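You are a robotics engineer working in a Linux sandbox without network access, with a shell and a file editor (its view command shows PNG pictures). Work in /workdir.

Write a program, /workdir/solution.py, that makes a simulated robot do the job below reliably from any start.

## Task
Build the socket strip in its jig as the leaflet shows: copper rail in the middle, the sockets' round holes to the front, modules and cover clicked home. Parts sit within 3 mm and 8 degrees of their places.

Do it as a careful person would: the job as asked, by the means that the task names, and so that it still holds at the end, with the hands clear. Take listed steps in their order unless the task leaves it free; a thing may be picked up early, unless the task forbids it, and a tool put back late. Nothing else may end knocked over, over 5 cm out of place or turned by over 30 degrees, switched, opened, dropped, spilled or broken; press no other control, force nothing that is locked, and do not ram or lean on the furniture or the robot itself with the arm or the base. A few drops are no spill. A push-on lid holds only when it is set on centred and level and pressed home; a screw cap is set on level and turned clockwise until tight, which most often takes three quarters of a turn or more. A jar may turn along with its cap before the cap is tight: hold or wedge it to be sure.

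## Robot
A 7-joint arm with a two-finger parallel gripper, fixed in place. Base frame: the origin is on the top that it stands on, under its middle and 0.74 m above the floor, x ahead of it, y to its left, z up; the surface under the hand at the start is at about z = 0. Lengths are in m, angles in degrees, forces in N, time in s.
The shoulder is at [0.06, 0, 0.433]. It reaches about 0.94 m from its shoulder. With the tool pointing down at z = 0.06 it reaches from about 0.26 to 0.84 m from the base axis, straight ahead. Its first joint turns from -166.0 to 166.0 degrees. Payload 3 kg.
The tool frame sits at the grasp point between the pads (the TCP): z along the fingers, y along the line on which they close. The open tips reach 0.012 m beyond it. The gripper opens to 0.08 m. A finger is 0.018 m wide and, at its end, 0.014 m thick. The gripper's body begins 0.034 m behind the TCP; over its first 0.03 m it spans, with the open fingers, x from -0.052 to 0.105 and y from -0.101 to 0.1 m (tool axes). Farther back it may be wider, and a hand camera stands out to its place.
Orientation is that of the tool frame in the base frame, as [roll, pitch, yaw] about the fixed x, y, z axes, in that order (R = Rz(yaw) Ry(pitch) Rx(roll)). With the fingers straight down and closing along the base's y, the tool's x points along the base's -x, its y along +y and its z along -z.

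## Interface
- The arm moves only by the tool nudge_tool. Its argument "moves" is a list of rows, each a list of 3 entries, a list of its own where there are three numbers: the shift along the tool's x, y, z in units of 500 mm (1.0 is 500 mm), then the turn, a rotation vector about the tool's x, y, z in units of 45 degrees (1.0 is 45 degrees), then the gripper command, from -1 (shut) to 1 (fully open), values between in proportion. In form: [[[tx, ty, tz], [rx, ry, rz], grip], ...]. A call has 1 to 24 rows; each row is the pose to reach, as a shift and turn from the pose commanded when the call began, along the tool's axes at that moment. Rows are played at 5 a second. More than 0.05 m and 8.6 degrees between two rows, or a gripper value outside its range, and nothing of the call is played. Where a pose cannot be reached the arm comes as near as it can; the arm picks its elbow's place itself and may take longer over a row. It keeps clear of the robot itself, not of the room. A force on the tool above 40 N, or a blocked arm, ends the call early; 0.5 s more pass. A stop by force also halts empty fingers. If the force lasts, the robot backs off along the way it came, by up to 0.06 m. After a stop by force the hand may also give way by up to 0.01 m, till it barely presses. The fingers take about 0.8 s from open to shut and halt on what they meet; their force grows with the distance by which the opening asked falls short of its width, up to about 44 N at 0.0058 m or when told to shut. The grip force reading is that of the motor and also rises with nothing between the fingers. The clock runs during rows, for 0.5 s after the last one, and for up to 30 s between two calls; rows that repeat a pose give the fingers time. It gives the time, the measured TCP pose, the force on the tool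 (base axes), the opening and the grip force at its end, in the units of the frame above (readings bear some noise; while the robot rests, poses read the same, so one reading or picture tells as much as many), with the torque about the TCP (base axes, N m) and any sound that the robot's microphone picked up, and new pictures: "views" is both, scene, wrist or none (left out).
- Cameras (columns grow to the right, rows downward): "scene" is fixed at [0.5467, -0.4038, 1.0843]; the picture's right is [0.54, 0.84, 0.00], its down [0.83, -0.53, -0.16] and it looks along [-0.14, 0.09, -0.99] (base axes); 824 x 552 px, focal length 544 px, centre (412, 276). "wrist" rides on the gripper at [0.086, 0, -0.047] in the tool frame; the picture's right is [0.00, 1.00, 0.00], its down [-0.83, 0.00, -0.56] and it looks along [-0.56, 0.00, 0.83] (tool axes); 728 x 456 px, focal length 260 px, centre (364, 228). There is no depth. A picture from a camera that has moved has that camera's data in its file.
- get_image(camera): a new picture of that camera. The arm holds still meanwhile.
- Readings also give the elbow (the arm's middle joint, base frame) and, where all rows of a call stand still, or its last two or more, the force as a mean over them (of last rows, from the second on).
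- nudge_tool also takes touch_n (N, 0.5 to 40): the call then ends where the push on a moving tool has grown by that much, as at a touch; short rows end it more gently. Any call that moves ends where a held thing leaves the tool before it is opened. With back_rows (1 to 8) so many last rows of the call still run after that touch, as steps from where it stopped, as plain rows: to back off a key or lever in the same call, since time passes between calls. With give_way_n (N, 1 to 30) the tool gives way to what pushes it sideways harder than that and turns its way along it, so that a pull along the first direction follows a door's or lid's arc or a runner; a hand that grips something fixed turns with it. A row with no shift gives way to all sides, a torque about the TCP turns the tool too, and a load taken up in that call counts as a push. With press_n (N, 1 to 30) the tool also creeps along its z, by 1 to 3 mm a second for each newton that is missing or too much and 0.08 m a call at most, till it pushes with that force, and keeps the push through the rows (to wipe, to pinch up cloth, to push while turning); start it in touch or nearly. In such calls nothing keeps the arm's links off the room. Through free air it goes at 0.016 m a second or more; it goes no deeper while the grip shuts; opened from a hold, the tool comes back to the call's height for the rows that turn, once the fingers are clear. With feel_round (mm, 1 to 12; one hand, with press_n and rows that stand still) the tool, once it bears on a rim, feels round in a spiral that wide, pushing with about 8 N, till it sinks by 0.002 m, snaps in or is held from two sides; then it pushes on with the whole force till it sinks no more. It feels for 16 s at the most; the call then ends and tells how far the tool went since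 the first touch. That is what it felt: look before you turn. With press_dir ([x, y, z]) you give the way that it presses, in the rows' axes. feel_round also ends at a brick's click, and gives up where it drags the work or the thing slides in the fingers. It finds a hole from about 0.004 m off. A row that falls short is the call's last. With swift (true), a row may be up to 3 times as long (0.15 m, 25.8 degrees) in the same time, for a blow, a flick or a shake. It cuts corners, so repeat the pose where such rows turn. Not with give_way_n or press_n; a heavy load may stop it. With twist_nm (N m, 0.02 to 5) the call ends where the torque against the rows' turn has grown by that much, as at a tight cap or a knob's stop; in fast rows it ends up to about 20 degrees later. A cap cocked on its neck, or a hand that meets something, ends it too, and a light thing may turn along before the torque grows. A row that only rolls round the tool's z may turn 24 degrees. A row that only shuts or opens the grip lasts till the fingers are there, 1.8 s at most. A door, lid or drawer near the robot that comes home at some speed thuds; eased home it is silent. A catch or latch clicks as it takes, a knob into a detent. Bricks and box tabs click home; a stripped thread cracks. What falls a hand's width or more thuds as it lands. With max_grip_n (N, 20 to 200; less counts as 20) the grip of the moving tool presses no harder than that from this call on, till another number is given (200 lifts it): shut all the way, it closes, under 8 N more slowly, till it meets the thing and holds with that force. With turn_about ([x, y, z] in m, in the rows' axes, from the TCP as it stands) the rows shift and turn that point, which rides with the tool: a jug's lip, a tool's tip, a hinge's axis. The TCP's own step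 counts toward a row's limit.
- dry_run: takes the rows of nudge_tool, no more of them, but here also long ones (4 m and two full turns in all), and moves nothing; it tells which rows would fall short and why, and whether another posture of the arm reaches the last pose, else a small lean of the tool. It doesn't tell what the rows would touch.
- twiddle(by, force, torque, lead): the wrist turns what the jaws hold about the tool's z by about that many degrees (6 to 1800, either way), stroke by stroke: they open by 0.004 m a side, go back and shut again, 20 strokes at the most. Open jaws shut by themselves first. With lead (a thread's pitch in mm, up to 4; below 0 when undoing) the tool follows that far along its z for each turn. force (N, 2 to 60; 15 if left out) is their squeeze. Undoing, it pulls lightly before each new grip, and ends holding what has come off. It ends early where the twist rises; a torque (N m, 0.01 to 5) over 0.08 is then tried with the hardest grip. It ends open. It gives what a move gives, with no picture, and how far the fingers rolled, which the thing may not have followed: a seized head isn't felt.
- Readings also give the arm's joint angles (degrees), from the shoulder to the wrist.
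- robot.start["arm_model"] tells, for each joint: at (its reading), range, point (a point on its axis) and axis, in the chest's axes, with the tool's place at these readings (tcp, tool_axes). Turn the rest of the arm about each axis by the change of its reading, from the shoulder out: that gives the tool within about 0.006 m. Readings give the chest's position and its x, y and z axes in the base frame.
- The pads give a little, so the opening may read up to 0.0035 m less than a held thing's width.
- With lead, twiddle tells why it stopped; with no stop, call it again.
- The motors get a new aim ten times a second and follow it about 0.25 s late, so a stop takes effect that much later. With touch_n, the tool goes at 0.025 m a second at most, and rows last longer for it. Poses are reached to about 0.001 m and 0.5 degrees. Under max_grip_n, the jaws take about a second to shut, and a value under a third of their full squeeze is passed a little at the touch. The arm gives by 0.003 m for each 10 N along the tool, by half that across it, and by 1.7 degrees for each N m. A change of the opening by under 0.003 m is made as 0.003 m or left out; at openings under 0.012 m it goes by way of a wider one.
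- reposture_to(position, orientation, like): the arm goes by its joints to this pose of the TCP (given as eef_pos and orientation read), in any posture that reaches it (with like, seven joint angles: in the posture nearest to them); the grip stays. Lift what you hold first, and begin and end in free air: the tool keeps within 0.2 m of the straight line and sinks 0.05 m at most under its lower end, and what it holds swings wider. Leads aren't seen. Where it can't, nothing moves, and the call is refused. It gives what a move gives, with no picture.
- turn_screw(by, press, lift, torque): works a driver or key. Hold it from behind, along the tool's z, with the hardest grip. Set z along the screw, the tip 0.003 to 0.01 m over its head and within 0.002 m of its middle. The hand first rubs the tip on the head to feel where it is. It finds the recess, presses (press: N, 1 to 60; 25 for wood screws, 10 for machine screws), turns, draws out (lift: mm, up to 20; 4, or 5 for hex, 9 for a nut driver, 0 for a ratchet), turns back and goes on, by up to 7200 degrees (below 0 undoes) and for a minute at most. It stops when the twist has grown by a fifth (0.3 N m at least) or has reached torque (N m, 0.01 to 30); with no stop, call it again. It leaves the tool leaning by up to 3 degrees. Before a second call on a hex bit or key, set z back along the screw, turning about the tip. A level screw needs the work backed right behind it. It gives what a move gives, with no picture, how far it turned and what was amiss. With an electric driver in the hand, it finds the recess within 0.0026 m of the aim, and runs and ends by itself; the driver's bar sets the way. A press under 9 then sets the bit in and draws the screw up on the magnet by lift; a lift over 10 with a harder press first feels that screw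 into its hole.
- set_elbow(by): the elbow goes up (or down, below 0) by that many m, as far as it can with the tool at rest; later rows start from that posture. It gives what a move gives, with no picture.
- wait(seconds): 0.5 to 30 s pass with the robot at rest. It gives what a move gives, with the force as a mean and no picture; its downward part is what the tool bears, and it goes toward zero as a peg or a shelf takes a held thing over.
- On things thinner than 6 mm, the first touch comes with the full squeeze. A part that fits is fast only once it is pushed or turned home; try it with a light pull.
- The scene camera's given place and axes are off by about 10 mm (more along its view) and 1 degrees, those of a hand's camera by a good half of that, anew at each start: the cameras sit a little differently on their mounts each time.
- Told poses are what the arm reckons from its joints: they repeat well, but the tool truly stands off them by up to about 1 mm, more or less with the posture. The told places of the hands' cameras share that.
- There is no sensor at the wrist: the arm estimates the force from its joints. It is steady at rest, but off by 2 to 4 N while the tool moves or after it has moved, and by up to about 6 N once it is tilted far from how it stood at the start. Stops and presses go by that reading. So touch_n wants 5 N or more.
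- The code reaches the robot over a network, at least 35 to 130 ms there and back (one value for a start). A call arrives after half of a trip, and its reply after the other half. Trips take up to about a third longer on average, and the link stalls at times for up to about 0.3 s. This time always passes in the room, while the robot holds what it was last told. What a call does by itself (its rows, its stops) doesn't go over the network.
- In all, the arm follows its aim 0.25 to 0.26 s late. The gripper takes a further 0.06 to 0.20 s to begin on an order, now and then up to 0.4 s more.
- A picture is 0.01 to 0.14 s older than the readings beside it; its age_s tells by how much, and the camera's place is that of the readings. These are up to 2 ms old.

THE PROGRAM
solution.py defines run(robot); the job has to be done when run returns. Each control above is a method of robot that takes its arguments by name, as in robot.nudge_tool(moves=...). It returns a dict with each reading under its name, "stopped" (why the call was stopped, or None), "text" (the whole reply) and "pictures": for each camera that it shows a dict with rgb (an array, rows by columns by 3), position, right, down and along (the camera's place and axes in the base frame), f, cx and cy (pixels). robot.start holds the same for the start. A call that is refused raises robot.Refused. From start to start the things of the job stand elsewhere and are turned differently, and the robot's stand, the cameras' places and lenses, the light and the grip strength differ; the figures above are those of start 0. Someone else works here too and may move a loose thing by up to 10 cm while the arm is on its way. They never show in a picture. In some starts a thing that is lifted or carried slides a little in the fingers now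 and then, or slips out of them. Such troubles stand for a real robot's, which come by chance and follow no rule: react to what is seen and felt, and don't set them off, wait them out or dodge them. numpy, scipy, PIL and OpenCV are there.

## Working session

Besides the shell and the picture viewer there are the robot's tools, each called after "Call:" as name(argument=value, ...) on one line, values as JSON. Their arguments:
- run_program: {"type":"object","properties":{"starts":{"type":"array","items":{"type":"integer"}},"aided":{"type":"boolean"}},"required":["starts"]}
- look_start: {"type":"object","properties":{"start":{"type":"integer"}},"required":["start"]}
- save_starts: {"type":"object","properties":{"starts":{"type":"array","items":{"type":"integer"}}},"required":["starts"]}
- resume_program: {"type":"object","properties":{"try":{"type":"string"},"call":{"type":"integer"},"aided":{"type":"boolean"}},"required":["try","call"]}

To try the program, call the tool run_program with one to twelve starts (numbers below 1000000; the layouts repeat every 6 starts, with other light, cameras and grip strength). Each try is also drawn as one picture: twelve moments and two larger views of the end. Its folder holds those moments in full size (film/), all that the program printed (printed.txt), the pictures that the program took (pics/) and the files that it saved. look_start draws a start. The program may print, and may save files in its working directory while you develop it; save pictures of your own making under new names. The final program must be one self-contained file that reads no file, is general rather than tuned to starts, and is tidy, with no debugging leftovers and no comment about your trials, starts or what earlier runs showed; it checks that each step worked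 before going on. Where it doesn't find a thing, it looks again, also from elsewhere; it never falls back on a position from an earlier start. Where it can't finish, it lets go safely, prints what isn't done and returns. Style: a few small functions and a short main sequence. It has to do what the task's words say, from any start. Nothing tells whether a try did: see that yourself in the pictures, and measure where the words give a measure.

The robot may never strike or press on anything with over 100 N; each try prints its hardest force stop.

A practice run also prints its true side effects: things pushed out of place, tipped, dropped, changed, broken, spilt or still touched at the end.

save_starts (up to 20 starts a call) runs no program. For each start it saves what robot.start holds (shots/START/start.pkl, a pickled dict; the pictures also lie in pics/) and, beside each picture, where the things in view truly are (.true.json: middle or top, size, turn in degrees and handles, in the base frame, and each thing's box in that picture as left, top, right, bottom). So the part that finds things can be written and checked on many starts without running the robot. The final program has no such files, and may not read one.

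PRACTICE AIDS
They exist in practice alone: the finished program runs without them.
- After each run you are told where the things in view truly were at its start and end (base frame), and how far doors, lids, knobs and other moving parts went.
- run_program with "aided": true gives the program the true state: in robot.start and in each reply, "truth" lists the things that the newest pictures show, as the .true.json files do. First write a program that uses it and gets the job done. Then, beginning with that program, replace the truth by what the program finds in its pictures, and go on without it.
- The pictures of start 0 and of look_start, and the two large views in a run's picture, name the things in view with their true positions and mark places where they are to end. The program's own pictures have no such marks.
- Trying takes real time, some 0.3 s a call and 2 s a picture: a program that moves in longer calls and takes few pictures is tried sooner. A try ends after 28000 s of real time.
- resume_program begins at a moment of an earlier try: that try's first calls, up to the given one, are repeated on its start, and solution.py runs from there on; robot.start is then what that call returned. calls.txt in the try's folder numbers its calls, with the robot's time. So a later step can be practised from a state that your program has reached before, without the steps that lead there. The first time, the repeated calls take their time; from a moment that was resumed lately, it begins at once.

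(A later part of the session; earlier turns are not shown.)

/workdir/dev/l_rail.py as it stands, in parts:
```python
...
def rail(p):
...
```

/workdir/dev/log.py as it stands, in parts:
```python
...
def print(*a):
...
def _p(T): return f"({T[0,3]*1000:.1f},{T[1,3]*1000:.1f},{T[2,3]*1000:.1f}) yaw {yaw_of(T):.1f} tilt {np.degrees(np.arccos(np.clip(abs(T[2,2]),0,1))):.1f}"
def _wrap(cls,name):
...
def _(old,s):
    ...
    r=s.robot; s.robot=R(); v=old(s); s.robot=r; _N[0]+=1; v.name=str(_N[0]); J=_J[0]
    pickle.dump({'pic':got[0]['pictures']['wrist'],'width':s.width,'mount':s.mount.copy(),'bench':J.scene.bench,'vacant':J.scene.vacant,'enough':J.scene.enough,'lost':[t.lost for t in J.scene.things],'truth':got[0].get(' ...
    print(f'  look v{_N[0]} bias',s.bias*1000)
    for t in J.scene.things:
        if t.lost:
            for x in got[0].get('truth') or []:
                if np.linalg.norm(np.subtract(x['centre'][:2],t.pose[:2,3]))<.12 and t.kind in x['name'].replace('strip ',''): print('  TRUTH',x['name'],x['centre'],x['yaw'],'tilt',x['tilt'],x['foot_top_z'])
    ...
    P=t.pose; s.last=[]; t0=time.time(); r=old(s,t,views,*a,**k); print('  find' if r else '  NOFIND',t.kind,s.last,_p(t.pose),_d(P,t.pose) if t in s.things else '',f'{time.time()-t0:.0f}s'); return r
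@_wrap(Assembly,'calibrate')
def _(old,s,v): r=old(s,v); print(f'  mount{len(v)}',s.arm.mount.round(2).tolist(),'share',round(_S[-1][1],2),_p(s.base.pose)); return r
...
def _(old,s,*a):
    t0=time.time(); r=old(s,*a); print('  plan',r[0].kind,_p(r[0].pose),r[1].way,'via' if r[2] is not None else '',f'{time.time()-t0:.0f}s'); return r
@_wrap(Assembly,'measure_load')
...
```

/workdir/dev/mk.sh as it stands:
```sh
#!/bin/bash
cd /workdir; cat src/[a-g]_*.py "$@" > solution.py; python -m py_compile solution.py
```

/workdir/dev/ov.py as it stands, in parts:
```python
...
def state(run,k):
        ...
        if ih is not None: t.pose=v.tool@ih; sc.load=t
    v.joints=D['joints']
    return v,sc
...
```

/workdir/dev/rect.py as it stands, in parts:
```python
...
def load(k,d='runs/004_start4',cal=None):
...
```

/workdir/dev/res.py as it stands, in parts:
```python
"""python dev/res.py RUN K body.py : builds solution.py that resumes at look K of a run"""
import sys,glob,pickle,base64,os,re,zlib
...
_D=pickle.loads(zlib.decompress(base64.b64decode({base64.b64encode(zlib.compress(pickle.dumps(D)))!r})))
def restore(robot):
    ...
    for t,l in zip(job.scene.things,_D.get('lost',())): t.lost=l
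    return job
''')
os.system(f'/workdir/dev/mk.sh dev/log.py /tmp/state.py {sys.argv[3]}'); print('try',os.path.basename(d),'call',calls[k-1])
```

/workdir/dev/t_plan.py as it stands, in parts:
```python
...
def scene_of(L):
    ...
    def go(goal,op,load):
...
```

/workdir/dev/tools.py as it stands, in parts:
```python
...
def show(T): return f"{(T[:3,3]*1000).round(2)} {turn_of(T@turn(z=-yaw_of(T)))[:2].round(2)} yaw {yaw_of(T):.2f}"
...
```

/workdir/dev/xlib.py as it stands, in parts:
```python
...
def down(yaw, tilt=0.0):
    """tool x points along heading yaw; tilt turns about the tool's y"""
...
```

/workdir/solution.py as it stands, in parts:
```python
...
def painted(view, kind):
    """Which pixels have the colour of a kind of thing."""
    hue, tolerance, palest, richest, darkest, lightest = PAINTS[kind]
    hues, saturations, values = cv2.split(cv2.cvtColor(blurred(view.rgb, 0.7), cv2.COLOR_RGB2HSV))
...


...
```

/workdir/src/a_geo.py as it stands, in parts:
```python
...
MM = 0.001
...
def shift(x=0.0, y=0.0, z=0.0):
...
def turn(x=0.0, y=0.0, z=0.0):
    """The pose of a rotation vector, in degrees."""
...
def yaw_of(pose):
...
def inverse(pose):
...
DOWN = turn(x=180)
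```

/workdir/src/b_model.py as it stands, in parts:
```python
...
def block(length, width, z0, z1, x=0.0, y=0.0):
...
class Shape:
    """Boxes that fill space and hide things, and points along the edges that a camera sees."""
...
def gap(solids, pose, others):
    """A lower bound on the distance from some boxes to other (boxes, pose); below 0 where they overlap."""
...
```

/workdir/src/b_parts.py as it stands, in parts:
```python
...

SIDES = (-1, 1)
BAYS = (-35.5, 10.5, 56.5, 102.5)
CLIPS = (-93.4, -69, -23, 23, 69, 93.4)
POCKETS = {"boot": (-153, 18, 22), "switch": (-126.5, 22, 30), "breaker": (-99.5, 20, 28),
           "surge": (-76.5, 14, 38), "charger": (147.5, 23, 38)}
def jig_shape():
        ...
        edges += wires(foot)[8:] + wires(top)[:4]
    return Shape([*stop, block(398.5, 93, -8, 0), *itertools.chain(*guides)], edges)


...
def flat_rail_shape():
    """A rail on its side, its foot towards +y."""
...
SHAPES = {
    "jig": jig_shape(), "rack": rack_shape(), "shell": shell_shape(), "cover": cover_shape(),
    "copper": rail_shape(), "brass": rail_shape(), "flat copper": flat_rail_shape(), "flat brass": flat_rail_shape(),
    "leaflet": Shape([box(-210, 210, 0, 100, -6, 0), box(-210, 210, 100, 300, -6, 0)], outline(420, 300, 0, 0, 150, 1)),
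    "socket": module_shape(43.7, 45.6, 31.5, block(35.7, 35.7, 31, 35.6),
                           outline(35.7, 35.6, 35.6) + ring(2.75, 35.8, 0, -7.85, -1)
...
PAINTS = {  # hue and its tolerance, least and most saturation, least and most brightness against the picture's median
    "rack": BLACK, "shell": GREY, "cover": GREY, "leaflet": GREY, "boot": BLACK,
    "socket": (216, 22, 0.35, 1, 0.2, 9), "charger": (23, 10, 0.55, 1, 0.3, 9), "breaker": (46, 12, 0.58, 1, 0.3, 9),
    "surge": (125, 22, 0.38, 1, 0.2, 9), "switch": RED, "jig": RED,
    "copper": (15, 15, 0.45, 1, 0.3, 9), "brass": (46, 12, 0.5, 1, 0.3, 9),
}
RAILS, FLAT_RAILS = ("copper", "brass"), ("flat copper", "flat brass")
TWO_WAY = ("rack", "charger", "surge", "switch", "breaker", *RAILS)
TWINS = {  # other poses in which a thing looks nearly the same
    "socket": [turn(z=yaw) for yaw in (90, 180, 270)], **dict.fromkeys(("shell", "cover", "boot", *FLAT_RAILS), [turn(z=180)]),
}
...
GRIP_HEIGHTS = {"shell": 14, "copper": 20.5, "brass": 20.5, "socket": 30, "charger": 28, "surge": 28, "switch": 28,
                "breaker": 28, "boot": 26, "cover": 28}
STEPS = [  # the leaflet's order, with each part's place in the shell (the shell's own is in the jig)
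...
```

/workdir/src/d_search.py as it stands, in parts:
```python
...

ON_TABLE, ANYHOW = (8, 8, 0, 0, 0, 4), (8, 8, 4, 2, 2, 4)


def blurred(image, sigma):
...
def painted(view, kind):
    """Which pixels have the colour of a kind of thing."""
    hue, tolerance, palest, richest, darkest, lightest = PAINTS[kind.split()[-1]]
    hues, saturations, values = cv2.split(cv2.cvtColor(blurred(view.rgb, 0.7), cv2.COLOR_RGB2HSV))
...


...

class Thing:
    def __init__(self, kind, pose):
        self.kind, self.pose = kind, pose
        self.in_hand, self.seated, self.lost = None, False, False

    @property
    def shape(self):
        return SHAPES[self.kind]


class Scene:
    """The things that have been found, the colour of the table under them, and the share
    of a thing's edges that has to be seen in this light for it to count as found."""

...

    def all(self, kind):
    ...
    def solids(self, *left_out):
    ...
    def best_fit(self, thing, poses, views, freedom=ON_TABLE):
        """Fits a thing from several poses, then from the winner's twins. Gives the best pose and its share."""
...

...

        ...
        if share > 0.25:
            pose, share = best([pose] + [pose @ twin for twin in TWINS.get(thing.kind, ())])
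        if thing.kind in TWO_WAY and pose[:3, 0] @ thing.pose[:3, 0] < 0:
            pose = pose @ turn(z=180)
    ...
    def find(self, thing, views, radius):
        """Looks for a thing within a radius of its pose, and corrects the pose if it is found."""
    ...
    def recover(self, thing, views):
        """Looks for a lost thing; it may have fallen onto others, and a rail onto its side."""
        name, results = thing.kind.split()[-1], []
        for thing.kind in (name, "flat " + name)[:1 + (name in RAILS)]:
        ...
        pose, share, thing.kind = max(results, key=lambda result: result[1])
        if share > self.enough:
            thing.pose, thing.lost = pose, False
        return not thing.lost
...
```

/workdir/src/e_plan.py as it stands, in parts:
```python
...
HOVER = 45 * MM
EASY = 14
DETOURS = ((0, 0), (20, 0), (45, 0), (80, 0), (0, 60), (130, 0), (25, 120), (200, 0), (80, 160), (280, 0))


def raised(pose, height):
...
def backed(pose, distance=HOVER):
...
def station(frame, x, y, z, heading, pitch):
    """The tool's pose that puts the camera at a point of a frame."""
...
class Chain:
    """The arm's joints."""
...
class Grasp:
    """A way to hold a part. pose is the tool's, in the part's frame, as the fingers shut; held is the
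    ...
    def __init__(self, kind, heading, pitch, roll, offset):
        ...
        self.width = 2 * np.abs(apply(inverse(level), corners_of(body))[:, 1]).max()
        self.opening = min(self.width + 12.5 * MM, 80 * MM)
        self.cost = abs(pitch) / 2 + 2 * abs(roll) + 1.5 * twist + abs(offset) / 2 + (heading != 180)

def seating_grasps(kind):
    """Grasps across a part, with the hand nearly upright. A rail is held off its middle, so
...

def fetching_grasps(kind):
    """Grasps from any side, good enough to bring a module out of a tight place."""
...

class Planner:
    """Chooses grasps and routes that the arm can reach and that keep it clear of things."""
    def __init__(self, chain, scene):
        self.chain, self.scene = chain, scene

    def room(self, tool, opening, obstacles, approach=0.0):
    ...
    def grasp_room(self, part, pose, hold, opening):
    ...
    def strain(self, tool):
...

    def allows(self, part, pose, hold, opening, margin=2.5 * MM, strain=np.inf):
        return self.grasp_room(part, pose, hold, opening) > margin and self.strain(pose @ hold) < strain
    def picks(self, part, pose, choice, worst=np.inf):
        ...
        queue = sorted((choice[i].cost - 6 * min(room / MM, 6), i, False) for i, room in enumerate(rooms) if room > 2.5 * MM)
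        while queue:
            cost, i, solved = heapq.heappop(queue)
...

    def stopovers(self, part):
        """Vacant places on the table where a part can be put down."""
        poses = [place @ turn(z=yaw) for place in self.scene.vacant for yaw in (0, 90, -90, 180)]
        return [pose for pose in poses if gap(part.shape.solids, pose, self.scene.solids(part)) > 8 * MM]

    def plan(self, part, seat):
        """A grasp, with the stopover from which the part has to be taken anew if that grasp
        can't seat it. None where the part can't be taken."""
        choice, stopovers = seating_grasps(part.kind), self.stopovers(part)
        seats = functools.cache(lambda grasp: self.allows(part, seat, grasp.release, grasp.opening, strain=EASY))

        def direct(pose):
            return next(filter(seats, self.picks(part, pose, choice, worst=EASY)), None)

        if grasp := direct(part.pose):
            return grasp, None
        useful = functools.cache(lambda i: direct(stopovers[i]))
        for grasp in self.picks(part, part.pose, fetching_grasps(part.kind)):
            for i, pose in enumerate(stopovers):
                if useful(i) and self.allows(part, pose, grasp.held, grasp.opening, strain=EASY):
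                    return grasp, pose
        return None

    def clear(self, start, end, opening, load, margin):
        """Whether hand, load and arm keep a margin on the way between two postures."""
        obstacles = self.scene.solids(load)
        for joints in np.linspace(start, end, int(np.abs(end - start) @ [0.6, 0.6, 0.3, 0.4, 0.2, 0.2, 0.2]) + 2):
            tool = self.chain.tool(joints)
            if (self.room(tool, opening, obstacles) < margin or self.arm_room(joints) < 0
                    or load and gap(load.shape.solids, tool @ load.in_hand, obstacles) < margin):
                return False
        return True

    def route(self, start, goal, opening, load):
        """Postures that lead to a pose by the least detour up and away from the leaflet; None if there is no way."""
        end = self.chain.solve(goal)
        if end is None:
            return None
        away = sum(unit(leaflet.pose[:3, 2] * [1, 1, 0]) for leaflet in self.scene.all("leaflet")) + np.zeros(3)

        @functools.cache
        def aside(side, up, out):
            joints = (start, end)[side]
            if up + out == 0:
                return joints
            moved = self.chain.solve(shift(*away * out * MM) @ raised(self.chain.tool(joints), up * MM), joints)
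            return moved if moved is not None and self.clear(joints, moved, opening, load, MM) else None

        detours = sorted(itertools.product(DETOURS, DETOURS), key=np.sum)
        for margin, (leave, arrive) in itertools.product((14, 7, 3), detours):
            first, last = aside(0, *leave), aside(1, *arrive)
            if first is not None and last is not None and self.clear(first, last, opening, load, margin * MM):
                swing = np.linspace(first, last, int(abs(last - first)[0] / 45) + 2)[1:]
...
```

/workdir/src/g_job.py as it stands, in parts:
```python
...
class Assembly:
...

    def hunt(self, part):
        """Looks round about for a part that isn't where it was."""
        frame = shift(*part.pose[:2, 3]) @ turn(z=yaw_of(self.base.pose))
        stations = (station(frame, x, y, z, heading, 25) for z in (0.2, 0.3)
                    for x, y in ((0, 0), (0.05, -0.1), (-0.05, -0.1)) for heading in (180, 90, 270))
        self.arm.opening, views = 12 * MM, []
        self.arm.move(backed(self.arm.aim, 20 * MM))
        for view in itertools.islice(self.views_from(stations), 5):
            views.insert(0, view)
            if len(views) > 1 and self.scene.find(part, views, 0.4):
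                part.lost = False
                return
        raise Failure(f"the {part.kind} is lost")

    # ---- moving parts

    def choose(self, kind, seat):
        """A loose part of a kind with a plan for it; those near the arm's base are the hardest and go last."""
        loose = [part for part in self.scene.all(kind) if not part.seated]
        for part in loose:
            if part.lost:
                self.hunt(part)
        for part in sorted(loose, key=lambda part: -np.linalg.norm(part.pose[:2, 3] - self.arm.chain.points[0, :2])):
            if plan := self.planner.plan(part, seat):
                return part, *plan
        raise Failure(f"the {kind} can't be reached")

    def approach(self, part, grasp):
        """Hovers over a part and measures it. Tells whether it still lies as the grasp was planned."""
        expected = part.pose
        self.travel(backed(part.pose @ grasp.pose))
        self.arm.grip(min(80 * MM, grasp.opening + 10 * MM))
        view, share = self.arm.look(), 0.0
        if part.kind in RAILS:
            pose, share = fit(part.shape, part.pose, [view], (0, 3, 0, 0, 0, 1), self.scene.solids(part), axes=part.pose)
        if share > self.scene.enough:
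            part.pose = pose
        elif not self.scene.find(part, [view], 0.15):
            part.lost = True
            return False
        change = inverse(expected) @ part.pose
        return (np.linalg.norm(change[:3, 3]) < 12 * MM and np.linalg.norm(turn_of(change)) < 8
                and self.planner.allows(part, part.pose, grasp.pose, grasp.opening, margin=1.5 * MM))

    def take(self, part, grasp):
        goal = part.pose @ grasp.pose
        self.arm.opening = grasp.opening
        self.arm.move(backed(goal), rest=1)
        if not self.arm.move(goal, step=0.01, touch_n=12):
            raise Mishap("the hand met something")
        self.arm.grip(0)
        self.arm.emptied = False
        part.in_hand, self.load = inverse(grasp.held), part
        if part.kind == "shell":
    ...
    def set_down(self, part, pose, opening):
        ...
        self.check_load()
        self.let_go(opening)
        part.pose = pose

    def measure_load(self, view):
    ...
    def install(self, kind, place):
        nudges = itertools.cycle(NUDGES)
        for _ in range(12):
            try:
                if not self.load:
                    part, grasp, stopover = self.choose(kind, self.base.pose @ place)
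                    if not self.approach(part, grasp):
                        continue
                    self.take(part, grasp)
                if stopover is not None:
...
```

```bash
cd /workdir; python - <<'E'
def sub(f,a,b,n=1):
    s=open(f).read(); assert s.count(a)>=1,(f,a); open(f,'w').write(s.replace(a,b) if n==0 else s.replace(a,b,n))
def between(f,a,b,new):
    s=open(f).read(); i=s.index(a); j=s.index(b,i); open(f,'w').write(s[:i]+new+s[j:])
p='src/b_parts.py'
sub(p,'"flat copper": flat_rail_shape(), "flat brass": flat_rail_shape(),','FLAT: flat_rail_shape(),')
sub(p,'RAILS, FLAT_RAILS = ("copper", "brass"), ("flat copper", "flat brass")\n','')
sub(p,'SIDES = (-1, 1)\n','SIDES = (-1, 1)\nRAILS, FLAT = ("copper", "brass"), "flat rail"\n')
sub(p,'*FLAT_RAILS)','FLAT)')
sub(p,'"boot": 26, "cover": 28}','"boot": 26, "cover": 28, FLAT: 12.6}')
sub(p,'''    return Shape([*stop, block(398.5, 93, -8, 0), *itertools.chain(*guides)], edges)''','''    bolts = [block(8, 8, 0, 3, 189.5 * a, 38 * b) for a in SIDES for b in SIDES]
    return Shape([*stop, block(398.5, 93, -8, 0), *itertools.chain(*guides), *bolts], edges)''')
d='src/d_search.py'
sub(d,"= PAINTS[kind.split()[-1]]","= PAINTS[kind]")
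between(d,"class Thing:","class Scene:",'''class Thing:
    """form is the thing's kind, except for a rail that lies on its side."""

    def __init__(self, kind, pose):
        self.kind, self.form, self.pose = kind, kind, pose
        self.in_hand, self.seated, self.lost = None, False, False

    @property
    def shape(self):
        return SHAPES[self.form]


''')
sub(d,"TWINS.get(thing.kind, ())","TWINS.get(thing.form, ())")
sub(d,"if thing.kind in TWO_WAY and","if thing.form in TWO_WAY and")
between(d,"        name, results = thing.kind.split()","        if share > self.enough:\n            thing.pose, thing.lost",'''        results = []
        for thing.form in (thing.kind, FLAT) if thing.kind in RAILS else (thing.kind,):
            guesses = [guess for level in LEVELS for guess in self.guesses(views[0], thing, shift(z=level * MM), 0.4)]
            results.append((*self.best_fit(thing, guesses, views, ANYHOW), thing.form))
        pose, share, thing.form = max(results, key=lambda result: result[1])
''')
sub(d,"ON_TABLE, ANYHOW = (8, 8, 0, 0, 0, 4), (8, 8, 4, 2, 2, 4)\n","ON_TABLE, ANYHOW = (8, 8, 0, 0, 0, 4), (8, 8, 4, 2, 2, 4)\nLEVELS = (0, 7, 13, 20)\n")
e='src/e_plan.py'
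sub(e,"self.opening = min(self.width + 12.5 * MM, 80 * MM)","self.opening = min(self.width + (7 if kind == FLAT else 12.5) * MM, 80 * MM)")
sub(e,"def seating_grasps(kind):","@functools.cache\ndef seating_grasps(kind):")
between(e,"def fetching_grasps(kind):","class Planner:",'''@functools.cache
def fetching_grasps(form):
    """Grasps from any side, good enough to bring a module out of a tight place, or a fallen rail to the jig's edge."""
    if form == FLAT:
        ways = itertools.product((0, 180), [0], [0], [side * offset for side in SIDES for offset in (35, 50, 65, 80, 95)])
    else:
        offsets = (0, np.ptp(SHAPES[form].solids[0], axis=0).min() / MM / 3)
        ways = itertools.product(range(0, 360, 15), (0, -10, 15, 25, 35, 45, 55), (0, 10, -10, 20, -20), offsets)
    return [Grasp(form, *way) for way in ways] if form in ("socket", FLAT, *POCKETS) else []


''')
sub(e,"        self.chain, self.scene = chain, scene\n","        self.chain, self.scene, self.margin = chain, scene, 2.5 * MM\n")
between(e,"    def allows(","        while queue:",'''    def allows(self, part, pose, hold, opening, slack=0.0, strain=np.inf):
        return self.grasp_room(part, pose, hold, opening) > self.margin - slack and self.strain(pose @ hold) < strain

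    def picks(self, part, pose, choice, worst=np.inf):
        """The grasps that can take a part lying at a pose, the best first."""
        rooms = [self.grasp_room(part, pose, grasp.pose, grasp.opening) for grasp in choice]
        queue = sorted((choice[i].cost - 6 * min(room / MM, 6), i, False) for i, room in enumerate(rooms) if room > self.margin)
''')
between(e,"    def stopovers(","    def clear(",'''    def stopovers(self, part):
        """Vacant places on the table where a part can be put down. Those of a flat rail are on the
        edges of the jig's plate, with its foot overhanging, so that it tips upright."""
        if part.form == FLAT:
            poses = [self.scene.all("jig")[0].pose @ turn(z=yaw) @ shift(x * side * MM, 48.5 * MM)
                     for x in range(175, 100, -15) for side in SIDES for yaw in (0, 180)]
            return [pose for pose in poses if gap(part.shape.solids, pose @ TIPPED @ shift(y=4 * MM), self.scene.solids(part)) > 4 * MM]
        poses = [place @ turn(z=yaw) for place in self.scene.vacant for yaw in (0, 90, -90, 180)]
        return [pose for pose in poses if gap(part.shape.solids, pose, self.scene.solids(part)) > 8 * MM]

    def plan(self, part, seat):
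        """A grasp, with the stopover from which the part has to be taken anew if that grasp
        can't seat it. None where the part can't be taken."""
        choice, stopovers = seating_grasps(part.kind), self.stopovers(part)
        seats = functools.cache(lambda grasp: self.allows(part, seat, grasp.release, grasp.opening, strain=EASY))

        def direct(pose):
            return next(filter(seats, self.picks(part, pose, choice, worst=EASY)), None)

        if part.form != FLAT and (grasp := direct(part.pose)):
            return grasp, None
        useful = functools.cache(lambda i: direct(stopovers[i] @ TIPPED if part.form == FLAT else stopovers[i]))
        for grasp in self.picks(part, part.pose, fetching_grasps(part.form)):
            for i, pose in enumerate(stopovers):
                if useful(i) and self.allows(part, pose, grasp.held, grasp.opening, strain=EASY):
                    return grasp, pose
        return None

    def drag(self, rail):
        """A pose of the shut fingers on a rail that can't be taken, and the one to slide it to
        for room round it. None where it can't be slid anywhere."""
        others, level = self.scene.solids(rail), shift(*rail.pose[:3, 3]) @ turn(z=yaw_of(rail.pose))
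        slides = sorted(itertools.product((0, 25, -25, 50, -50, 80, -80, 120, -120), (0, 4, -4, 9, -9, 16, -16, 30, -30),
                                          (0, 3, -3, 6, -6)), key=lambda slide: np.abs(slide) @ [1, 1, 3])
        presses = [level @ shift(0, y * MM, rail.shape.bounds[1, 2] + 14 * MM) @ turn(z=heading) @ DOWN
                   for y in (0, 6, -6, 11, -11) for heading in (90, 270, 180)]
        tight = min(gap(rail.shape.solids, raised(rail.pose, 1.5 * MM), others), 0) - 0.5 * MM
        for x, y, yaw in slides[1:]:
            steps = [level @ shift(x * MM * share, y * MM * share) @ turn(z=yaw * share) @ inverse(level)
                     for share in np.linspace(0, 1, 6)]
            if (all(gap(rail.shape.solids, raised(step @ rail.pose, 1.5 * MM), others) > tight for step in steps)
                    and any(self.picks(rail, steps[-1] @ level, fetching_grasps(FLAT)))):
                for press in presses:
                    if all(self.room(raised(step @ press, -2 * MM), 0, others) > 0.5 * MM and self.strain(step @ press) < np.inf
                           for step in steps):
                        return press, steps[-1] @ press
        return None

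''')
sub(e,"EASY = 14\n","EASY = 14\nTIPPED = shift(0, 5 * MM, -7.7 * MM)\n")
g='src/g_job.py'
between(g,"    def hunt(","    # ---- moving parts",'''    def hunt(self, part):
        """Looks round about for a part that isn't where it was, then measures it from close by."""
        frame = shift(*part.pose[:2, 3]) @ turn(z=yaw_of(self.base.pose))
        stations = (station(frame, x, y, z, heading, 25) for z in (0.2, 0.3)
                    for heading, x, y in ((90, 0.05, -0.1), (270, 0, 0), (180, -0.05, -0.1), (90, -0.05, 0), (180, 0.05, 0)))
        self.arm.opening, views = 12 * MM, []
        self.arm.move(backed(self.arm.aim, 20 * MM))
        for view in itertools.islice(self.views_from(stations), 7):
            views.insert(0, view)
            if len(views) > 2 and self.scene.recover(part, views):
                break
        else:
            raise Failure(f"the {part.kind} is lost")
        if part.kind in RAILS:
            frame = shift(*part.pose[:3, 3]) @ turn(z=yaw_of(part.pose))
            close = list(self.views_from(station(frame, 0, 0.05 * side, 0.1, 180 - 90 * side, 0) for side in SIDES))
            part.pose, _ = self.scene.best_fit(part, [part.pose], close + views[:2 - len(close)], ANYHOW)

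''')
between(g,"    def choose(","    def approach(",'''    def choose(self, kind, seat):
        """A loose part of a kind with a plan for it. Fallen ones and those near the arm's base are the hardest and go last."""
        loose = [part for part in self.scene.all(kind) if not part.seated]
        for part in loose:
            if part.lost:
                self.hunt(part)
        loose.sort(key=lambda part: (part.form == FLAT, -np.linalg.norm(part.pose[:2, 3] - self.arm.chain.points[0, :2])))
        for self.planner.margin, part in itertools.product((2.5 * MM, 1.2 * MM), loose):
            if plan := self.planner.plan(part, seat):
                return part, *plan
        if kind in RAILS and (drag := self.planner.drag(loose[-1])):
            self.slide(loose[-1], *drag)
            return self.choose(kind, seat)
        raise Failure(f"the {kind} can't be reached")

    def slide(self, rail, start, end):
        """Drags a rail along under the shut fingertips."""
        self.travel(backed(start))
        self.arm.grip(0)
        self.arm.move(backed(start, 5 * MM), step=0.02, rest=1)
        self.arm.move(start, step=0.003)
        self.arm.move(start, rest=6, press_n=10)
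        self.arm.move(end, step=0.006, press_n=10)
        rail.pose, rail.lost, self.arm.aim = end @ inverse(start) @ rail.pose, True, self.arm.pose
        self.arm.move(backed(self.arm.aim), step=0.02)

''')
sub(g,"grasp.opening, margin=1.5 * MM))","grasp.opening, slack=MM))")
sub(g,'''        elif not self.scene.find(part, [view], 0.15):''','''        elif part.form == FLAT or not self.scene.find(part, [view], 0.15):''')
sub(g,'''        goal = part.pose @ grasp.pose
        self.arm.opening = grasp.opening
        self.arm.move(backed(goal), rest=1)
        if not self.arm.move(goal, step=0.01, touch_n=12):
            raise Mishap("the hand met something")
''','''        goal = part.pose @ grasp.pose
        self.arm.opening = grasp.opening
        self.arm.settle(backed(goal))
        if not self.arm.move(goal, step=0.01, touch_n=12):
            raise Mishap("the hand met something")
        if part.form == FLAT:
            self.arm.move(raised(goal, -1.5 * MM))
''')
sub(g,'''        self.let_go(opening)
        part.pose = pose
''','''        self.let_go(max(opening, 24 * MM))
        part.pose, part.lost = pose, part.form == FLAT
''')
sub(g,"        for _ in range(12):\n            try:","        for _ in range(16):\n            try:")
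l='dev/log.py'
sub(l,"'lost':[t.lost for t in J.scene.things],","'lost':[t.lost for t in J.scene.things],'forms':[t.form for t in J.scene.things],")
sub(l,"        if t.lost:\n","        if t.lost or t.form==FLAT:\n")
sub(l,"@_wrap(Assembly,'calibrate')",'''@_wrap(Scene,'recover')
def _(old,s,t,views):
    s.last=[]; t0=time.time(); r=old(s,t,views); print('  recover' if r else '  NORECOVER',t.form,s.last,_p(t.pose),f'{time.time()-t0:.0f}s'); return r
@_wrap(Assembly,'hunt')
def _(old,s,t): old(s,t); print('  hunted',t.form,_p(t.pose),s.scene.last[-1],[round(float(x[1]),2) for x in _S[-3:]])
@_wrap(Planner,'drag')
def _(old,s,t):
    t0=time.time(); r=old(s,t); print('  drag',r and (_p(r[0]),_p(r[1])),f'{time.time()-t0:.0f}s'); return r
@_wrap(Assembly,'calibrate')''')
sub(l,"r[1].way,'via' if r[2] is not None else '',","r[1].way,'via '+_p(r[2]) if r[2] is not None else '',s.planner.margin*1000,")
sub('dev/res.py',"    return job\n","    for t,l in zip(job.scene.things,_D.get('forms',())): t.form=l\n    return job\n")
sub('dev/ov.py',"    v.joints=","    for t,l,f in zip(sc.things,D.get('lost',()),D.get('forms',())): t.lost=l; t.form=f\n    v.joints=")
E
cat > /tmp/t.py <<'E'
exec(open('/workdir/dev/ov.py').read())
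import time
_gi=Grasp.__init__
def _g(s,k,*w): _gi(s,k,*w); s.way=tuple(int(x) for x in w)
Grasp.__init__=_g
for run,k,kind,c in (('021_start21',20,'brass',(.4555,-.135,0,0)),('021_start21',20,'brass',(.4555,-.1475,0,0)),('021_start21',20,'brass',(.45,-.129,0,180)),('019_start18',22,'copper',(.4477,-.06,.012,5.8)),('019_start18',22,'copper',(.45,-.071,.012,0))):
    v,sc=state(run,k); st=pickle.load(open(f'/workdir/shots/{run[-2:]}/start.pkl','rb')); pl=Planner(Chain(st),sc)
    t=[t for t in sc.all(kind) if abs(t.pose[2,3]-.006)>.003 and not t.seated][0]; t.lost=False; t.form=FLAT; t.pose=shift(*c[:3])@turn(z=c[3])
    seat=sc.all('shell')[0].pose@shift(.0335,0,.004); print(run,c,len(pl.stopovers(t)))
    for it in range(3):
        for pl.margin in (.0025,.0012):
            t0=time.time(); p=pl.plan(t,seat); print('  ',pl.margin,p and (p[0].way,show(p[1])),round(time.time()-t0))
            if p: break
        if p: break
        t0=time.time(); d=pl.drag(t); print('  drag',d and [show(x) for x in d],round(time.time()-t0))
        if not d: break
        t.pose=d[1]@inverse(d[0])@t.pose
E
python /tmp/t.py
```

```text
021_start21 (0.4555, -0.135, 0, 0) 18
   0.0025 None 0
   0.0012 None 0
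  drag ['[ 455.5 -141.    16.8] [  0. 180.] yaw 90.00', '[ 535.81 -136.99   16.8 ] [ -9.42 179.75] yaw 93.00'] 3
   0.0025 ((180, 0, 0, 95), '[ 594.18 -153.52    8.  ] [-0.  0.] yaw -0.07') 1
021_start21 (0.4555, -0.1475, 0, 0) 18
   0.0025 None 0
   0.0012 None 0
  drag None 6
021_start21 (0.45, -0.129, 0, 180) 18
   0.0025 None 0
   0.0012 None 0
  drag ['[ 450.  -140.    16.8] [  -0. -180.] yaw -90.00', '[ 425.  -140.    16.8] [  -0. -180.] yaw -90.00'] 1
   0.0025 None 0
   0.0012 ((0, 0, 0, -80), '[ 304.07 -250.18    8.  ] [-0.  0.] yaw 179.93') 4
019_start18 (0.4477, -0.06, 0.012, 5.8) 15
   0.0025 None 0
   0.0012 ((180, 0, 0, 95), '[ 608.85 -150.83    7.89] [ 0. -0.] yaw -0.03') 2
019_start18 (0.45, -0.071, 0.012, 0) 15
   0.0025 None 0
   0.0012 None 0
  drag ['[450.  -65.   28.8] [  0. 180.] yaw 90.00', '[449.69 -61.01  28.8 ] [ -9.42 179.75] yaw 93.00'] 0
   0.0025 None 0
   0.0012 ((180, 0, 0, -95), '[ 578.81 -247.82    7.88] [ 0. -0.] yaw 179.97') 3
```

```bash
cd /workdir; cat > dev/ed.py <<'E'
def sub(f,a,b,n=1):
    s=open(f).read(); assert s.count(a)>=1,(f,a); open(f,'w').write(s.replace(a,b) if n==0 else s.replace(a,b,n))
def between(f,a,b,new):
    s=open(f).read(); i=s.index(a); j=s.index(b,i); open(f,'w').write(s[:i]+new+s[j:])
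p,c,d,e,f,g,l=['/workdir/'+x for x in ('src/b_parts.py','src/c_view.py','src/d_search.py','src/e_plan.py','src/f_arm.py','src/g_job.py','dev/log.py')]
E
python - <<'E'
exec(open('/workdir/dev/ed.py').read())
between(e,"    def drag(","    def clear(",'''    def drag(self, rail):
        """Poses of the shut fingers that slide a rail along, then aside, until there is room to take it; or None."""
        others, level = self.scene.solids(rail), shift(*rail.pose[:3, 3]) @ turn(z=yaw_of(rail.pose))
        tight = min(gap(rail.shape.solids, raised(rail.pose, 1.5 * MM), others), 0) - 0.5 * MM
        presses = [level @ shift(x * MM, y * MM, rail.shape.bounds[1, 2] + 14 * MM) @ turn(z=heading) @ DOWN
                   for x in (0, 40, -40) for y in (0, 6, -6, 11, -11) for heading in (90, 270, 180)]
        slides = itertools.product((0, 30, -30, 55, -55, 80, -80, 120, -120, 170, -170),
                                   (0, 4, -4, 9, -9, 16, -16, 30, -30), (0, 3, -3, 6, -6))
        for x, y, yaw in sorted(slides, key=lambda slide: np.abs(slide) @ [1, 1, 3])[1:]:
            steps = [level @ shift(x * MM * along, y * MM * aside) @ turn(z=yaw * aside) @ inverse(level)
                     for along, aside in ((0, 0), (1 / 3, 0), (2 / 3, 0), (1, 0), (1, 0.5), (1, 1))]
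            if (all(gap(rail.shape.solids, raised(step @ rail.pose, 1.5 * MM), others) > tight for step in steps)
                    and any(self.room(steps[-1] @ level @ grasp.pose, grasp.opening + 4 * MM, others) > 2 * MM
                            for grasp in fetching_grasps(FLAT))):
                for press in presses:
                    path = [step @ press for step in steps]
                    if all(self.room(raised(pose, -2 * MM), 0, others) > 0.5 * MM for pose in path) and self.strain(press) < EASY:
                        return path[0], path[3], path[5]
        return None

''')
sub(g,'''        if kind in RAILS and (drag := self.planner.drag(loose[-1])):
            self.slide(loose[-1], *drag)
            return self.choose(kind, seat)
        raise Failure(f"the {kind} can't be reached")

    def slide(self, rail, start, end):
        """Drags a rail along under the shut fingertips."""
        self.travel(backed(start))
''','''        return loose[-1], None, None

    def make_room(self, part):
        """Drags a rail that the fingers can't get round under their shut tips."""
        path = part.kind in RAILS and self.planner.drag(part)
        if not path:
            raise Failure(f"the {part.kind} can't be reached")
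        start, part.lost = path[0], True
        self.travel(backed(start))
''')
between(g,"        self.arm.move(end, step=0.006, press_n=10)","    def approach(",'''        for pose in path[1:]:
            if not self.arm.move(pose, step=0.008, press_n=10):
                break
        self.arm.aim = self.arm.pose
        self.arm.move(backed(self.arm.aim), step=0.02)

''')
sub(g,'''                    if not self.approach(part, grasp):
                        continue
''','''                    if grasp is None:
                        self.make_room(part)
                    if grasp is None or not self.approach(part, grasp):
                        continue
''')
sub(l,"r and (_p(r[0]),_p(r[1]))","r and [_p(x) for x in r]")
sub(l,"r[1].way,","r[1] and r[1].way,")
E
sed -i 's/t.pose=d\[1\]@/t.pose=d[2]@/' /tmp/t.py; python /tmp/t.py
```

```text
021_start21 (0.4555, -0.135, 0, 0) 18
   0.0025 None 0
   0.0012 None 0
  drag ['[ 455.5 -141.    16.8] [  0. 180.] yaw 90.00', '[ 400.5 -141.    16.8] [  0. 180.] yaw 90.00', '[ 399.87 -140.97   16.8 ] [ 18.82 179.01] yaw 84.00'] 2
   0.0025 ((180, 0, 0, -95), '[ 564.07 -250.48    8.  ] [-0.  0.] yaw 179.93') 4
021_start21 (0.4555, -0.1475, 0, 0) 18
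   0.0025 None 0
   0.0012 None 0
  drag ['[ 455.5 -141.5   16.8] [  0. 180.] yaw 90.00', '[ 335.5 -141.5   16.8] [  0. 180.] yaw 90.00', '[ 336.13 -125.53   16.8 ] [ 18.82 179.01] yaw 84.00'] 4
   0.0025 None 0
   0.0012 None 7
  drag ['[ 335.5 -131.5   16.8] [ 18.82 179.01] yaw 84.00', '[ 335.5 -131.5   16.8] [ 18.82 179.01] yaw 84.00', '[ 335.08 -135.48   16.8 ] [ 18.82 179.01] yaw 84.00'] 0
   0.0025 None 0
   0.0012 None 0
  drag ['[ 335.08 -135.48   16.8 ] [ 18.82 179.01] yaw 84.00', '[ 335.08 -135.48   16.8 ] [ 18.82 179.01] yaw 84.00', '[ 335.5 -131.5   16.8] [ 18.82 179.01] yaw 84.00'] 0
021_start21 (0.45, -0.129, 0, 180) 18
   0.0025 None 0
   0.0012 None 0
  drag ['[ 410.  -140.    16.8] [  -0. -180.] yaw -90.00', '[ 355.  -140.    16.8] [  -0. -180.] yaw -90.00', '[ 354.07 -139.76   16.8 ] [ -18.82 -179.01] yaw -96.00'] 2
   0.0025 ((0, 0, 0, -65), '[ 304.07 -250.18    8.  ] [-0.  0.] yaw 179.93') 2
019_start18 (0.4477, -0.06, 0.012, 5.8) 15
   0.0025 None 0
   0.0012 ((180, 0, 0, 95), '[ 608.85 -150.83    7.89] [ 0. -0.] yaw -0.03') 2
019_start18 (0.45, -0.071, 0.012, 0) 15
   0.0025 None 0
   0.0012 None 0
  drag ['[450.  -65.   28.8] [  0. 180.] yaw 90.00', '[450.  -65.   28.8] [  0. 180.] yaw 90.00', '[449.69 -61.01  28.8 ] [ -9.42 179.75] yaw 93.00'] 0
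   0.0025 None 0
   0.0012 ((180, 0, 0, -95), '[ 578.81 -247.82    7.88] [ 0. -0.] yaw 179.97') 3
```

```bash
cd /workdir; cat > /tmp/t2.py <<'E'
exec(open('/workdir/dev/t_plan.py').read().split("if __name__")[0])
for L in range(6):
    sc,J=scene_of(L); st=pickle.load(open(f'/workdir/shots/{L}/start.pkl','rb')); pl=Planner(Chain(st),sc); pl.margin=.0012
    sc.all('shell')[0].pose=J; t=sc.all('copper')[0]; t.form=FLAT; seat=J@shift(.0335,0,.004)
    S=pl.stopovers(t); print('L',L,len(S))
    ch=seating_grasps('copper'); use=[next((g for g in pl.picks(t,p@TIPPED,ch,worst=EASY) if pl.allows(t,seat,g.release,g.opening,strain=EASY)),None) for p in S]
    name=lambda p:(int((inverse(J)@p)[0,3]*1000),'B' if (inverse(J)@p)[1,3]>0 else 'F')
    print('  useful',[name(p) for p,u in zip(S,use) if u])
    for g in fetching_grasps(FLAT):
        print('   ',g.way[0],g.way[3],sum(1 for p,u in zip(S,use) if u and pl.allows(t,p,g.held,g.opening,strain=EASY)),end=';')
    print()
E
python /tmp/t2.py
```

```text
L 0 15
  useful [(159, 'B'), (144, 'F'), (144, 'B'), (-130, 'B'), (130, 'F'), (130, 'B'), (-114, 'B'), (115, 'F'), (115, 'B')]
    0 -35 0;    0 -50 1;    0 -65 2;    0 -80 3;    0 -95 4;    0 35 0;    0 50 0;    0 65 1;    0 80 2;    0 95 2;    180 -35 0;    180 -50 0;    180 -65 1;    180 -80 2;    180 -95 2;    180 35 0;    180 50 1;    180 65 2;    180 80 3;    180 95 4;
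L 1 14
  useful [(-175, 'B'), (-175, 'F'), (-159, 'B'), (159, 'B'), (-159, 'F'), (-144, 'B'), (144, 'B'), (-144, 'F'), (-130, 'B'), (130, 'B'), (-130, 'F'), (-115, 'B'), (114, 'B'), (-115, 'F')]
    0 -35 1;    0 -50 2;    0 -65 3;    0 -80 4;    0 -95 5;    0 35 1;    0 50 1;    0 65 1;    0 80 1;    0 95 1;    180 -35 1;    180 -50 1;    180 -65 1;    180 -80 1;    180 -95 1;    180 35 1;    180 50 2;    180 65 3;    180 80 4;    180 95 5;
L 2 18
  useful [(-175, 'F'), (130, 'B'), (-130, 'F'), (114, 'B'), (-114, 'F')]
    0 -35 1;    0 -50 1;    0 -65 0;    0 -80 2;    0 -95 4;    0 35 0;    0 50 0;    0 65 0;    0 80 0;    0 95 0;    180 -35 0;    180 -50 0;    180 -65 0;    180 -80 0;    180 -95 0;    180 35 0;    180 50 1;    180 65 0;    180 80 1;    180 95 3;
L 3 18
  useful [(-144, 'B'), (144, 'F'), (144, 'B'), (-144, 'F'), (-130, 'B'), (130, 'F'), (130, 'B'), (-130, 'F'), (-114, 'B'), (115, 'F'), (115, 'B')]
    0 -35 0;    0 -50 0;    0 -65 1;    0 -80 2;    0 -95 2;    0 35 0;    0 50 0;    0 65 1;    0 80 2;    0 95 3;    180 -35 0;    180 -50 0;    180 -65 1;    180 -80 2;    180 -95 3;    180 35 0;    180 50 0;    180 65 0;    180 80 0;    180 95 1;
L 4 15
  useful [(-175, 'F'), (-159, 'F'), (144, 'F'), (144, 'B'), (-144, 'F'), (-130, 'B'), (130, 'F'), (130, 'B'), (-130, 'F'), (-114, 'B'), (115, 'F'), (115, 'B')]
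    0 -35 0;    0 -50 0;    0 -65 1;    0 -80 2;    0 -95 3;    0 35 0;    0 50 0;    0 65 1;    0 80 2;    0 95 3;    180 -35 0;    180 -50 0;    180 -65 1;    180 -80 2;    180 -95 3;    180 35 0;    180 50 0;    180 65 1;    180 80 2;    180 95 3;
L 5 10
  useful [(-175, 'F'), (-130, 'F'), (-114, 'F')]
    0 -35 1;    0 -50 1;    0 -65 1;    0 -80 2;    0 -95 2;    0 35 0;    0 50 0;    0 65 0;    0 80 0;    0 95 0;    180 -35 0;    180 -50 0;    180 -65 0;    180 -80 0;    180 -95 0;    180 35 0;    180 50 1;    180 65 1;    180 80 1;    180 95 2;
```

```bash
cd /workdir; python - <<'E'
exec(open('/workdir/dev/ed.py').read())
between(e,"    def stopovers(","    def drag(",'''    def vacancies(self, part):
        """Places on the table where a part can be put down, each with its pose once it is let go."""
        poses = [place @ turn(z=yaw) for place in self.scene.vacant for yaw in (0, 90, -90, 180)]
        return [(pose, pose) for pose in poses if gap(part.shape.solids, pose, self.scene.solids(part)) > 8 * MM]

    def ledges(self, rail):
        """The same for the edges of the jig's plate, over which a flat rail tips upright."""
        spots = [(x, 48.5) for x in range(175, 100, -15)], [(0, 201.2), (15, 201.2), (30, 201.2)]
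        poses = [self.scene.all("jig")[0].pose @ turn(z=yaw) @ shift(x * side * MM, y * MM)
                 for yaw in (0, 180, 90, 270) for x, y in spots[yaw % 180 > 0] for side in SIDES]
        return [(pose, pose @ TIPPED) for pose in poses
                if gap(rail.shape.solids, pose @ TIPPED @ shift(y=4 * MM), self.scene.solids(rail)) > 3 * MM]

    def plan(self, part, seat):
        """A grasp, with the stopover from which the part has to be taken anew if that grasp
        can't seat it. None where the part can't be taken."""
        seats = functools.cache(lambda grasp: self.allows(part, seat, grasp.release, grasp.opening, strain=EASY))

        def direct(pose):
            return next(filter(seats, self.picks(part, pose, seating_grasps(part.kind), worst=EASY)), None)

        def by_way_of(stopovers):
            useful = functools.cache(lambda i: direct(stopovers[i][1]))
            for grasp in self.picks(part, part.pose, fetching_grasps(part.form)):
                for i, (pose, _) in enumerate(stopovers):
                    if self.allows(part, pose, grasp.held, grasp.opening, strain=EASY) and useful(i):
                        return grasp, pose
            return None

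        if part.form == FLAT:
            return by_way_of(self.ledges(part)) or by_way_of(self.vacancies(part))
        grasp = direct(part.pose)
        return (grasp, None) if grasp else by_way_of(self.vacancies(part))

''')
sub(e,'''                    and any(self.room(steps[-1] @ level @ grasp.pose, grasp.opening + 4 * MM, others) > 2 * MM
                            for grasp in fetching_grasps(FLAT))):''','''                    and any(self.room(tool, grasp.opening + 4 * MM, others) > 2 * MM and self.strain(tool) < EASY
                            for grasp in fetching_grasps(FLAT) for tool in [steps[-1] @ level @ grasp.pose])):''')
E
sed -i 's/,len(pl.stopovers(t)))/)/' /tmp/t.py; python /tmp/t.py
cat > /tmp/t2.py <<'E'
exec(open('/workdir/dev/t_plan.py').read().split("if __name__")[0])
for L in range(6):
    sc,J=scene_of(L); st=pickle.load(open(f'/workdir/shots/{L}/start.pkl','rb')); pl=Planner(Chain(st),sc); pl.margin=.0012
    sh=sc.all('shell')[0]; sc.vacant=[sh.pose@shift(x) for x in (0,.06,-.06,.12,-.12)]; sh.pose=J; t=sc.all('copper')[0]; t.form=FLAT; seat=J@shift(.0335,0,.004)
    S=[p for p,_ in pl.ledges(t)]; print('L',L,len(S),len(pl.vacancies(t)))
    ch=seating_grasps('copper'); use=[next((g for g in pl.picks(t,p@TIPPED,ch,worst=EASY) if pl.allows(t,seat,g.release,g.opening,strain=EASY)),None) for p in S]
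    name=lambda p:tuple(int(x) for x in (inverse(J)@p)[:2,3]*1000)
    print('  useful',[name(p) for p,u in zip(S,use) if u])
    print('  ',[sum(1 for p,u in zip(S,use) if u and pl.allows(t,p,g.held,g.opening,strain=EASY)) for g in fetching_grasps(FLAT)])
E
python /tmp/t2.py
```

```text
021_start21 (0.4555, -0.135, 0, 0)
   0.0025 None 0
   0.0012 None 0
  drag ['[ 455.5 -141.    16.8] [  0. 180.] yaw 90.00', '[ 400.5 -141.    16.8] [  0. 180.] yaw 90.00', '[ 399.87 -140.97   16.8 ] [ 18.82 179.01] yaw 84.00'] 2
   0.0025 ((180, 0, 0, -80), '[ 247.95 -186.61    8.  ] [-0.  0.] yaw 89.93') 2
021_start21 (0.4555, -0.1475, 0, 0)
   0.0025 None 0
   0.0012 None 0
  drag ['[ 455.5 -141.5   16.8] [  0. 180.] yaw 90.00', '[ 625.5 -141.5   16.8] [  0. 180.] yaw 90.00', '[ 625.5 -141.5   16.8] [  0. 180.] yaw 90.00'] 5
   0.0025 ((0, 0, 0, -65), '[ 304.07 -250.18    8.  ] [-0.  0.] yaw 179.93') 1
021_start21 (0.45, -0.129, 0, 180)
   0.0025 None 0
   0.0012 None 0
  drag ['[ 410.  -140.    16.8] [  -0. -180.] yaw -90.00', '[ 355.  -140.    16.8] [  -0. -180.] yaw -90.00', '[ 354.07 -139.76   16.8 ] [ -18.82 -179.01] yaw -96.00'] 2
   0.0025 ((0, 0, 0, -65), '[ 304.07 -250.18    8.  ] [-0.  0.] yaw 179.93') 1
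019_start18 (0.4477, -0.06, 0.012, 5.8)
   0.0025 None 0
   0.0012 ((180, 0, 0, 95), '[ 608.85 -150.83    7.89] [ 0. -0.] yaw -0.03') 1
019_start18 (0.45, -0.071, 0.012, 0)
   0.0025 None 0
   0.0012 None 0
  drag ['[450.  -65.   28.8] [  0. 180.] yaw 90.00', '[450.  -65.   28.8] [  0. 180.] yaw 90.00', '[449.69 -61.01  28.8 ] [ -9.42 179.75] yaw 93.00'] 0
   0.0025 None 0
   0.0012 ((180, 0, 0, -95), '[ 578.81 -247.82    7.88] [ 0. -0.] yaw 179.97') 1
L 0 18 8
  useful [(159, 48), (144, 48), (-130, 48), (130, 48), (-114, 48), (115, 48), (144, -48), (130, -48), (115, -48), (201, 14), (201, 29)]
   [0, 1, 2, 4, 5, 1, 2, 3, 4, 4, 1, 2, 3, 4, 4, 0, 1, 2, 4, 5]
L 1 20 12
  useful [(-175, 48), (-159, 48), (159, 48), (-144, 48), (144, 48), (-130, 48), (130, 48), (-115, 48), (114, 48), (-175, -48), (-159, -48), (-144, -48), (-130, -48), (-115, -48), (-201, 0), (-201, 0), (-201, -14), (-201, -29), (-201, 30)]
   [2, 3, 6, 8, 9, 2, 3, 5, 5, 6, 2, 3, 5, 5, 6, 2, 3, 6, 8, 9]
L 2 25 14
  useful [(130, 48), (114, 48), (-175, -48), (-130, -48), (-114, -48), (-201, 0), (-201, 0), (-201, -15), (-201, 15), (-201, -29), (-201, 30), (201, 29)]
   [1, 1, 0, 2, 4, 2, 3, 5, 6, 7, 2, 3, 5, 6, 7, 0, 1, 0, 1, 3]
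L 3 24 12
  useful [(-144, 48), (144, 48), (-130, 48), (130, 48), (-114, 48), (115, 48), (144, -48), (-144, -48), (130, -48), (-130, -48), (115, -48), (-201, -14), (-201, 15), (-201, -29), (-201, 30)]
   [0, 0, 1, 2, 2, 1, 2, 3, 5, 7, 1, 2, 3, 5, 7, 0, 0, 0, 0, 1]
L 4 19 10
  useful [(144, 48), (-130, 48), (130, 48), (-114, 48), (115, 48), (-175, -48), (-159, -48), (144, -48), (-144, -48), (130, -48), (-130, -48), (115, -48), (-201, 0), (-201, 0), (-201, -14), (-201, -29)]
   [0, 0, 1, 2, 3, 1, 2, 5, 6, 7, 0, 1, 3, 6, 7, 0, 0, 1, 2, 3]
L 5 13 14
  useful [(114, 48), (-175, -48), (-130, -48), (-114, -48), (-201, -15), (-201, -29)]
   [1, 1, 1, 2, 2, 1, 2, 2, 2, 2, 1, 2, 2, 2, 2, 0, 1, 1, 1, 2]
```

```bash
cd /workdir; cat > dev/drop.py <<'E'

# ======== forced drops ========
import os
_dropped=set(); _rng=[None]
DROP=RAILS; NSTEPS=4
@_wrap(Assembly,'take')
def _(old,s,part,grasp):
    old(s,part,grasp)
    if _rng[0] is None: _rng[0]=np.random.default_rng(int(time.time()*1000)%100000)
    r=_rng[0]
    if part.kind in DROP and id(part) not in _dropped:
        _dropped.add(id(part)); J=s.base.pose
        d=J[:3,:3]@np.array([r.uniform(-12,20),r.uniform(-45,8),r.uniform(-10,5)])*MM
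        rot=[r.uniform(-22,22),r.uniform(-5,5),r.uniform(-6,6)]
        print('  DROP',d*1000,np.round(rot))
        s.arm.move(shift(*d)@s.arm.aim@turn(*rot),rest=1); s.arm.grip(s.arm.width+.016); s.arm.grip(0); s.arm.emptied=True; s.check_load()
STEPS=STEPS[:NSTEPS]
E
dev/mk.sh dev/log.py dev/drop.py
```

```text
(no output)
```

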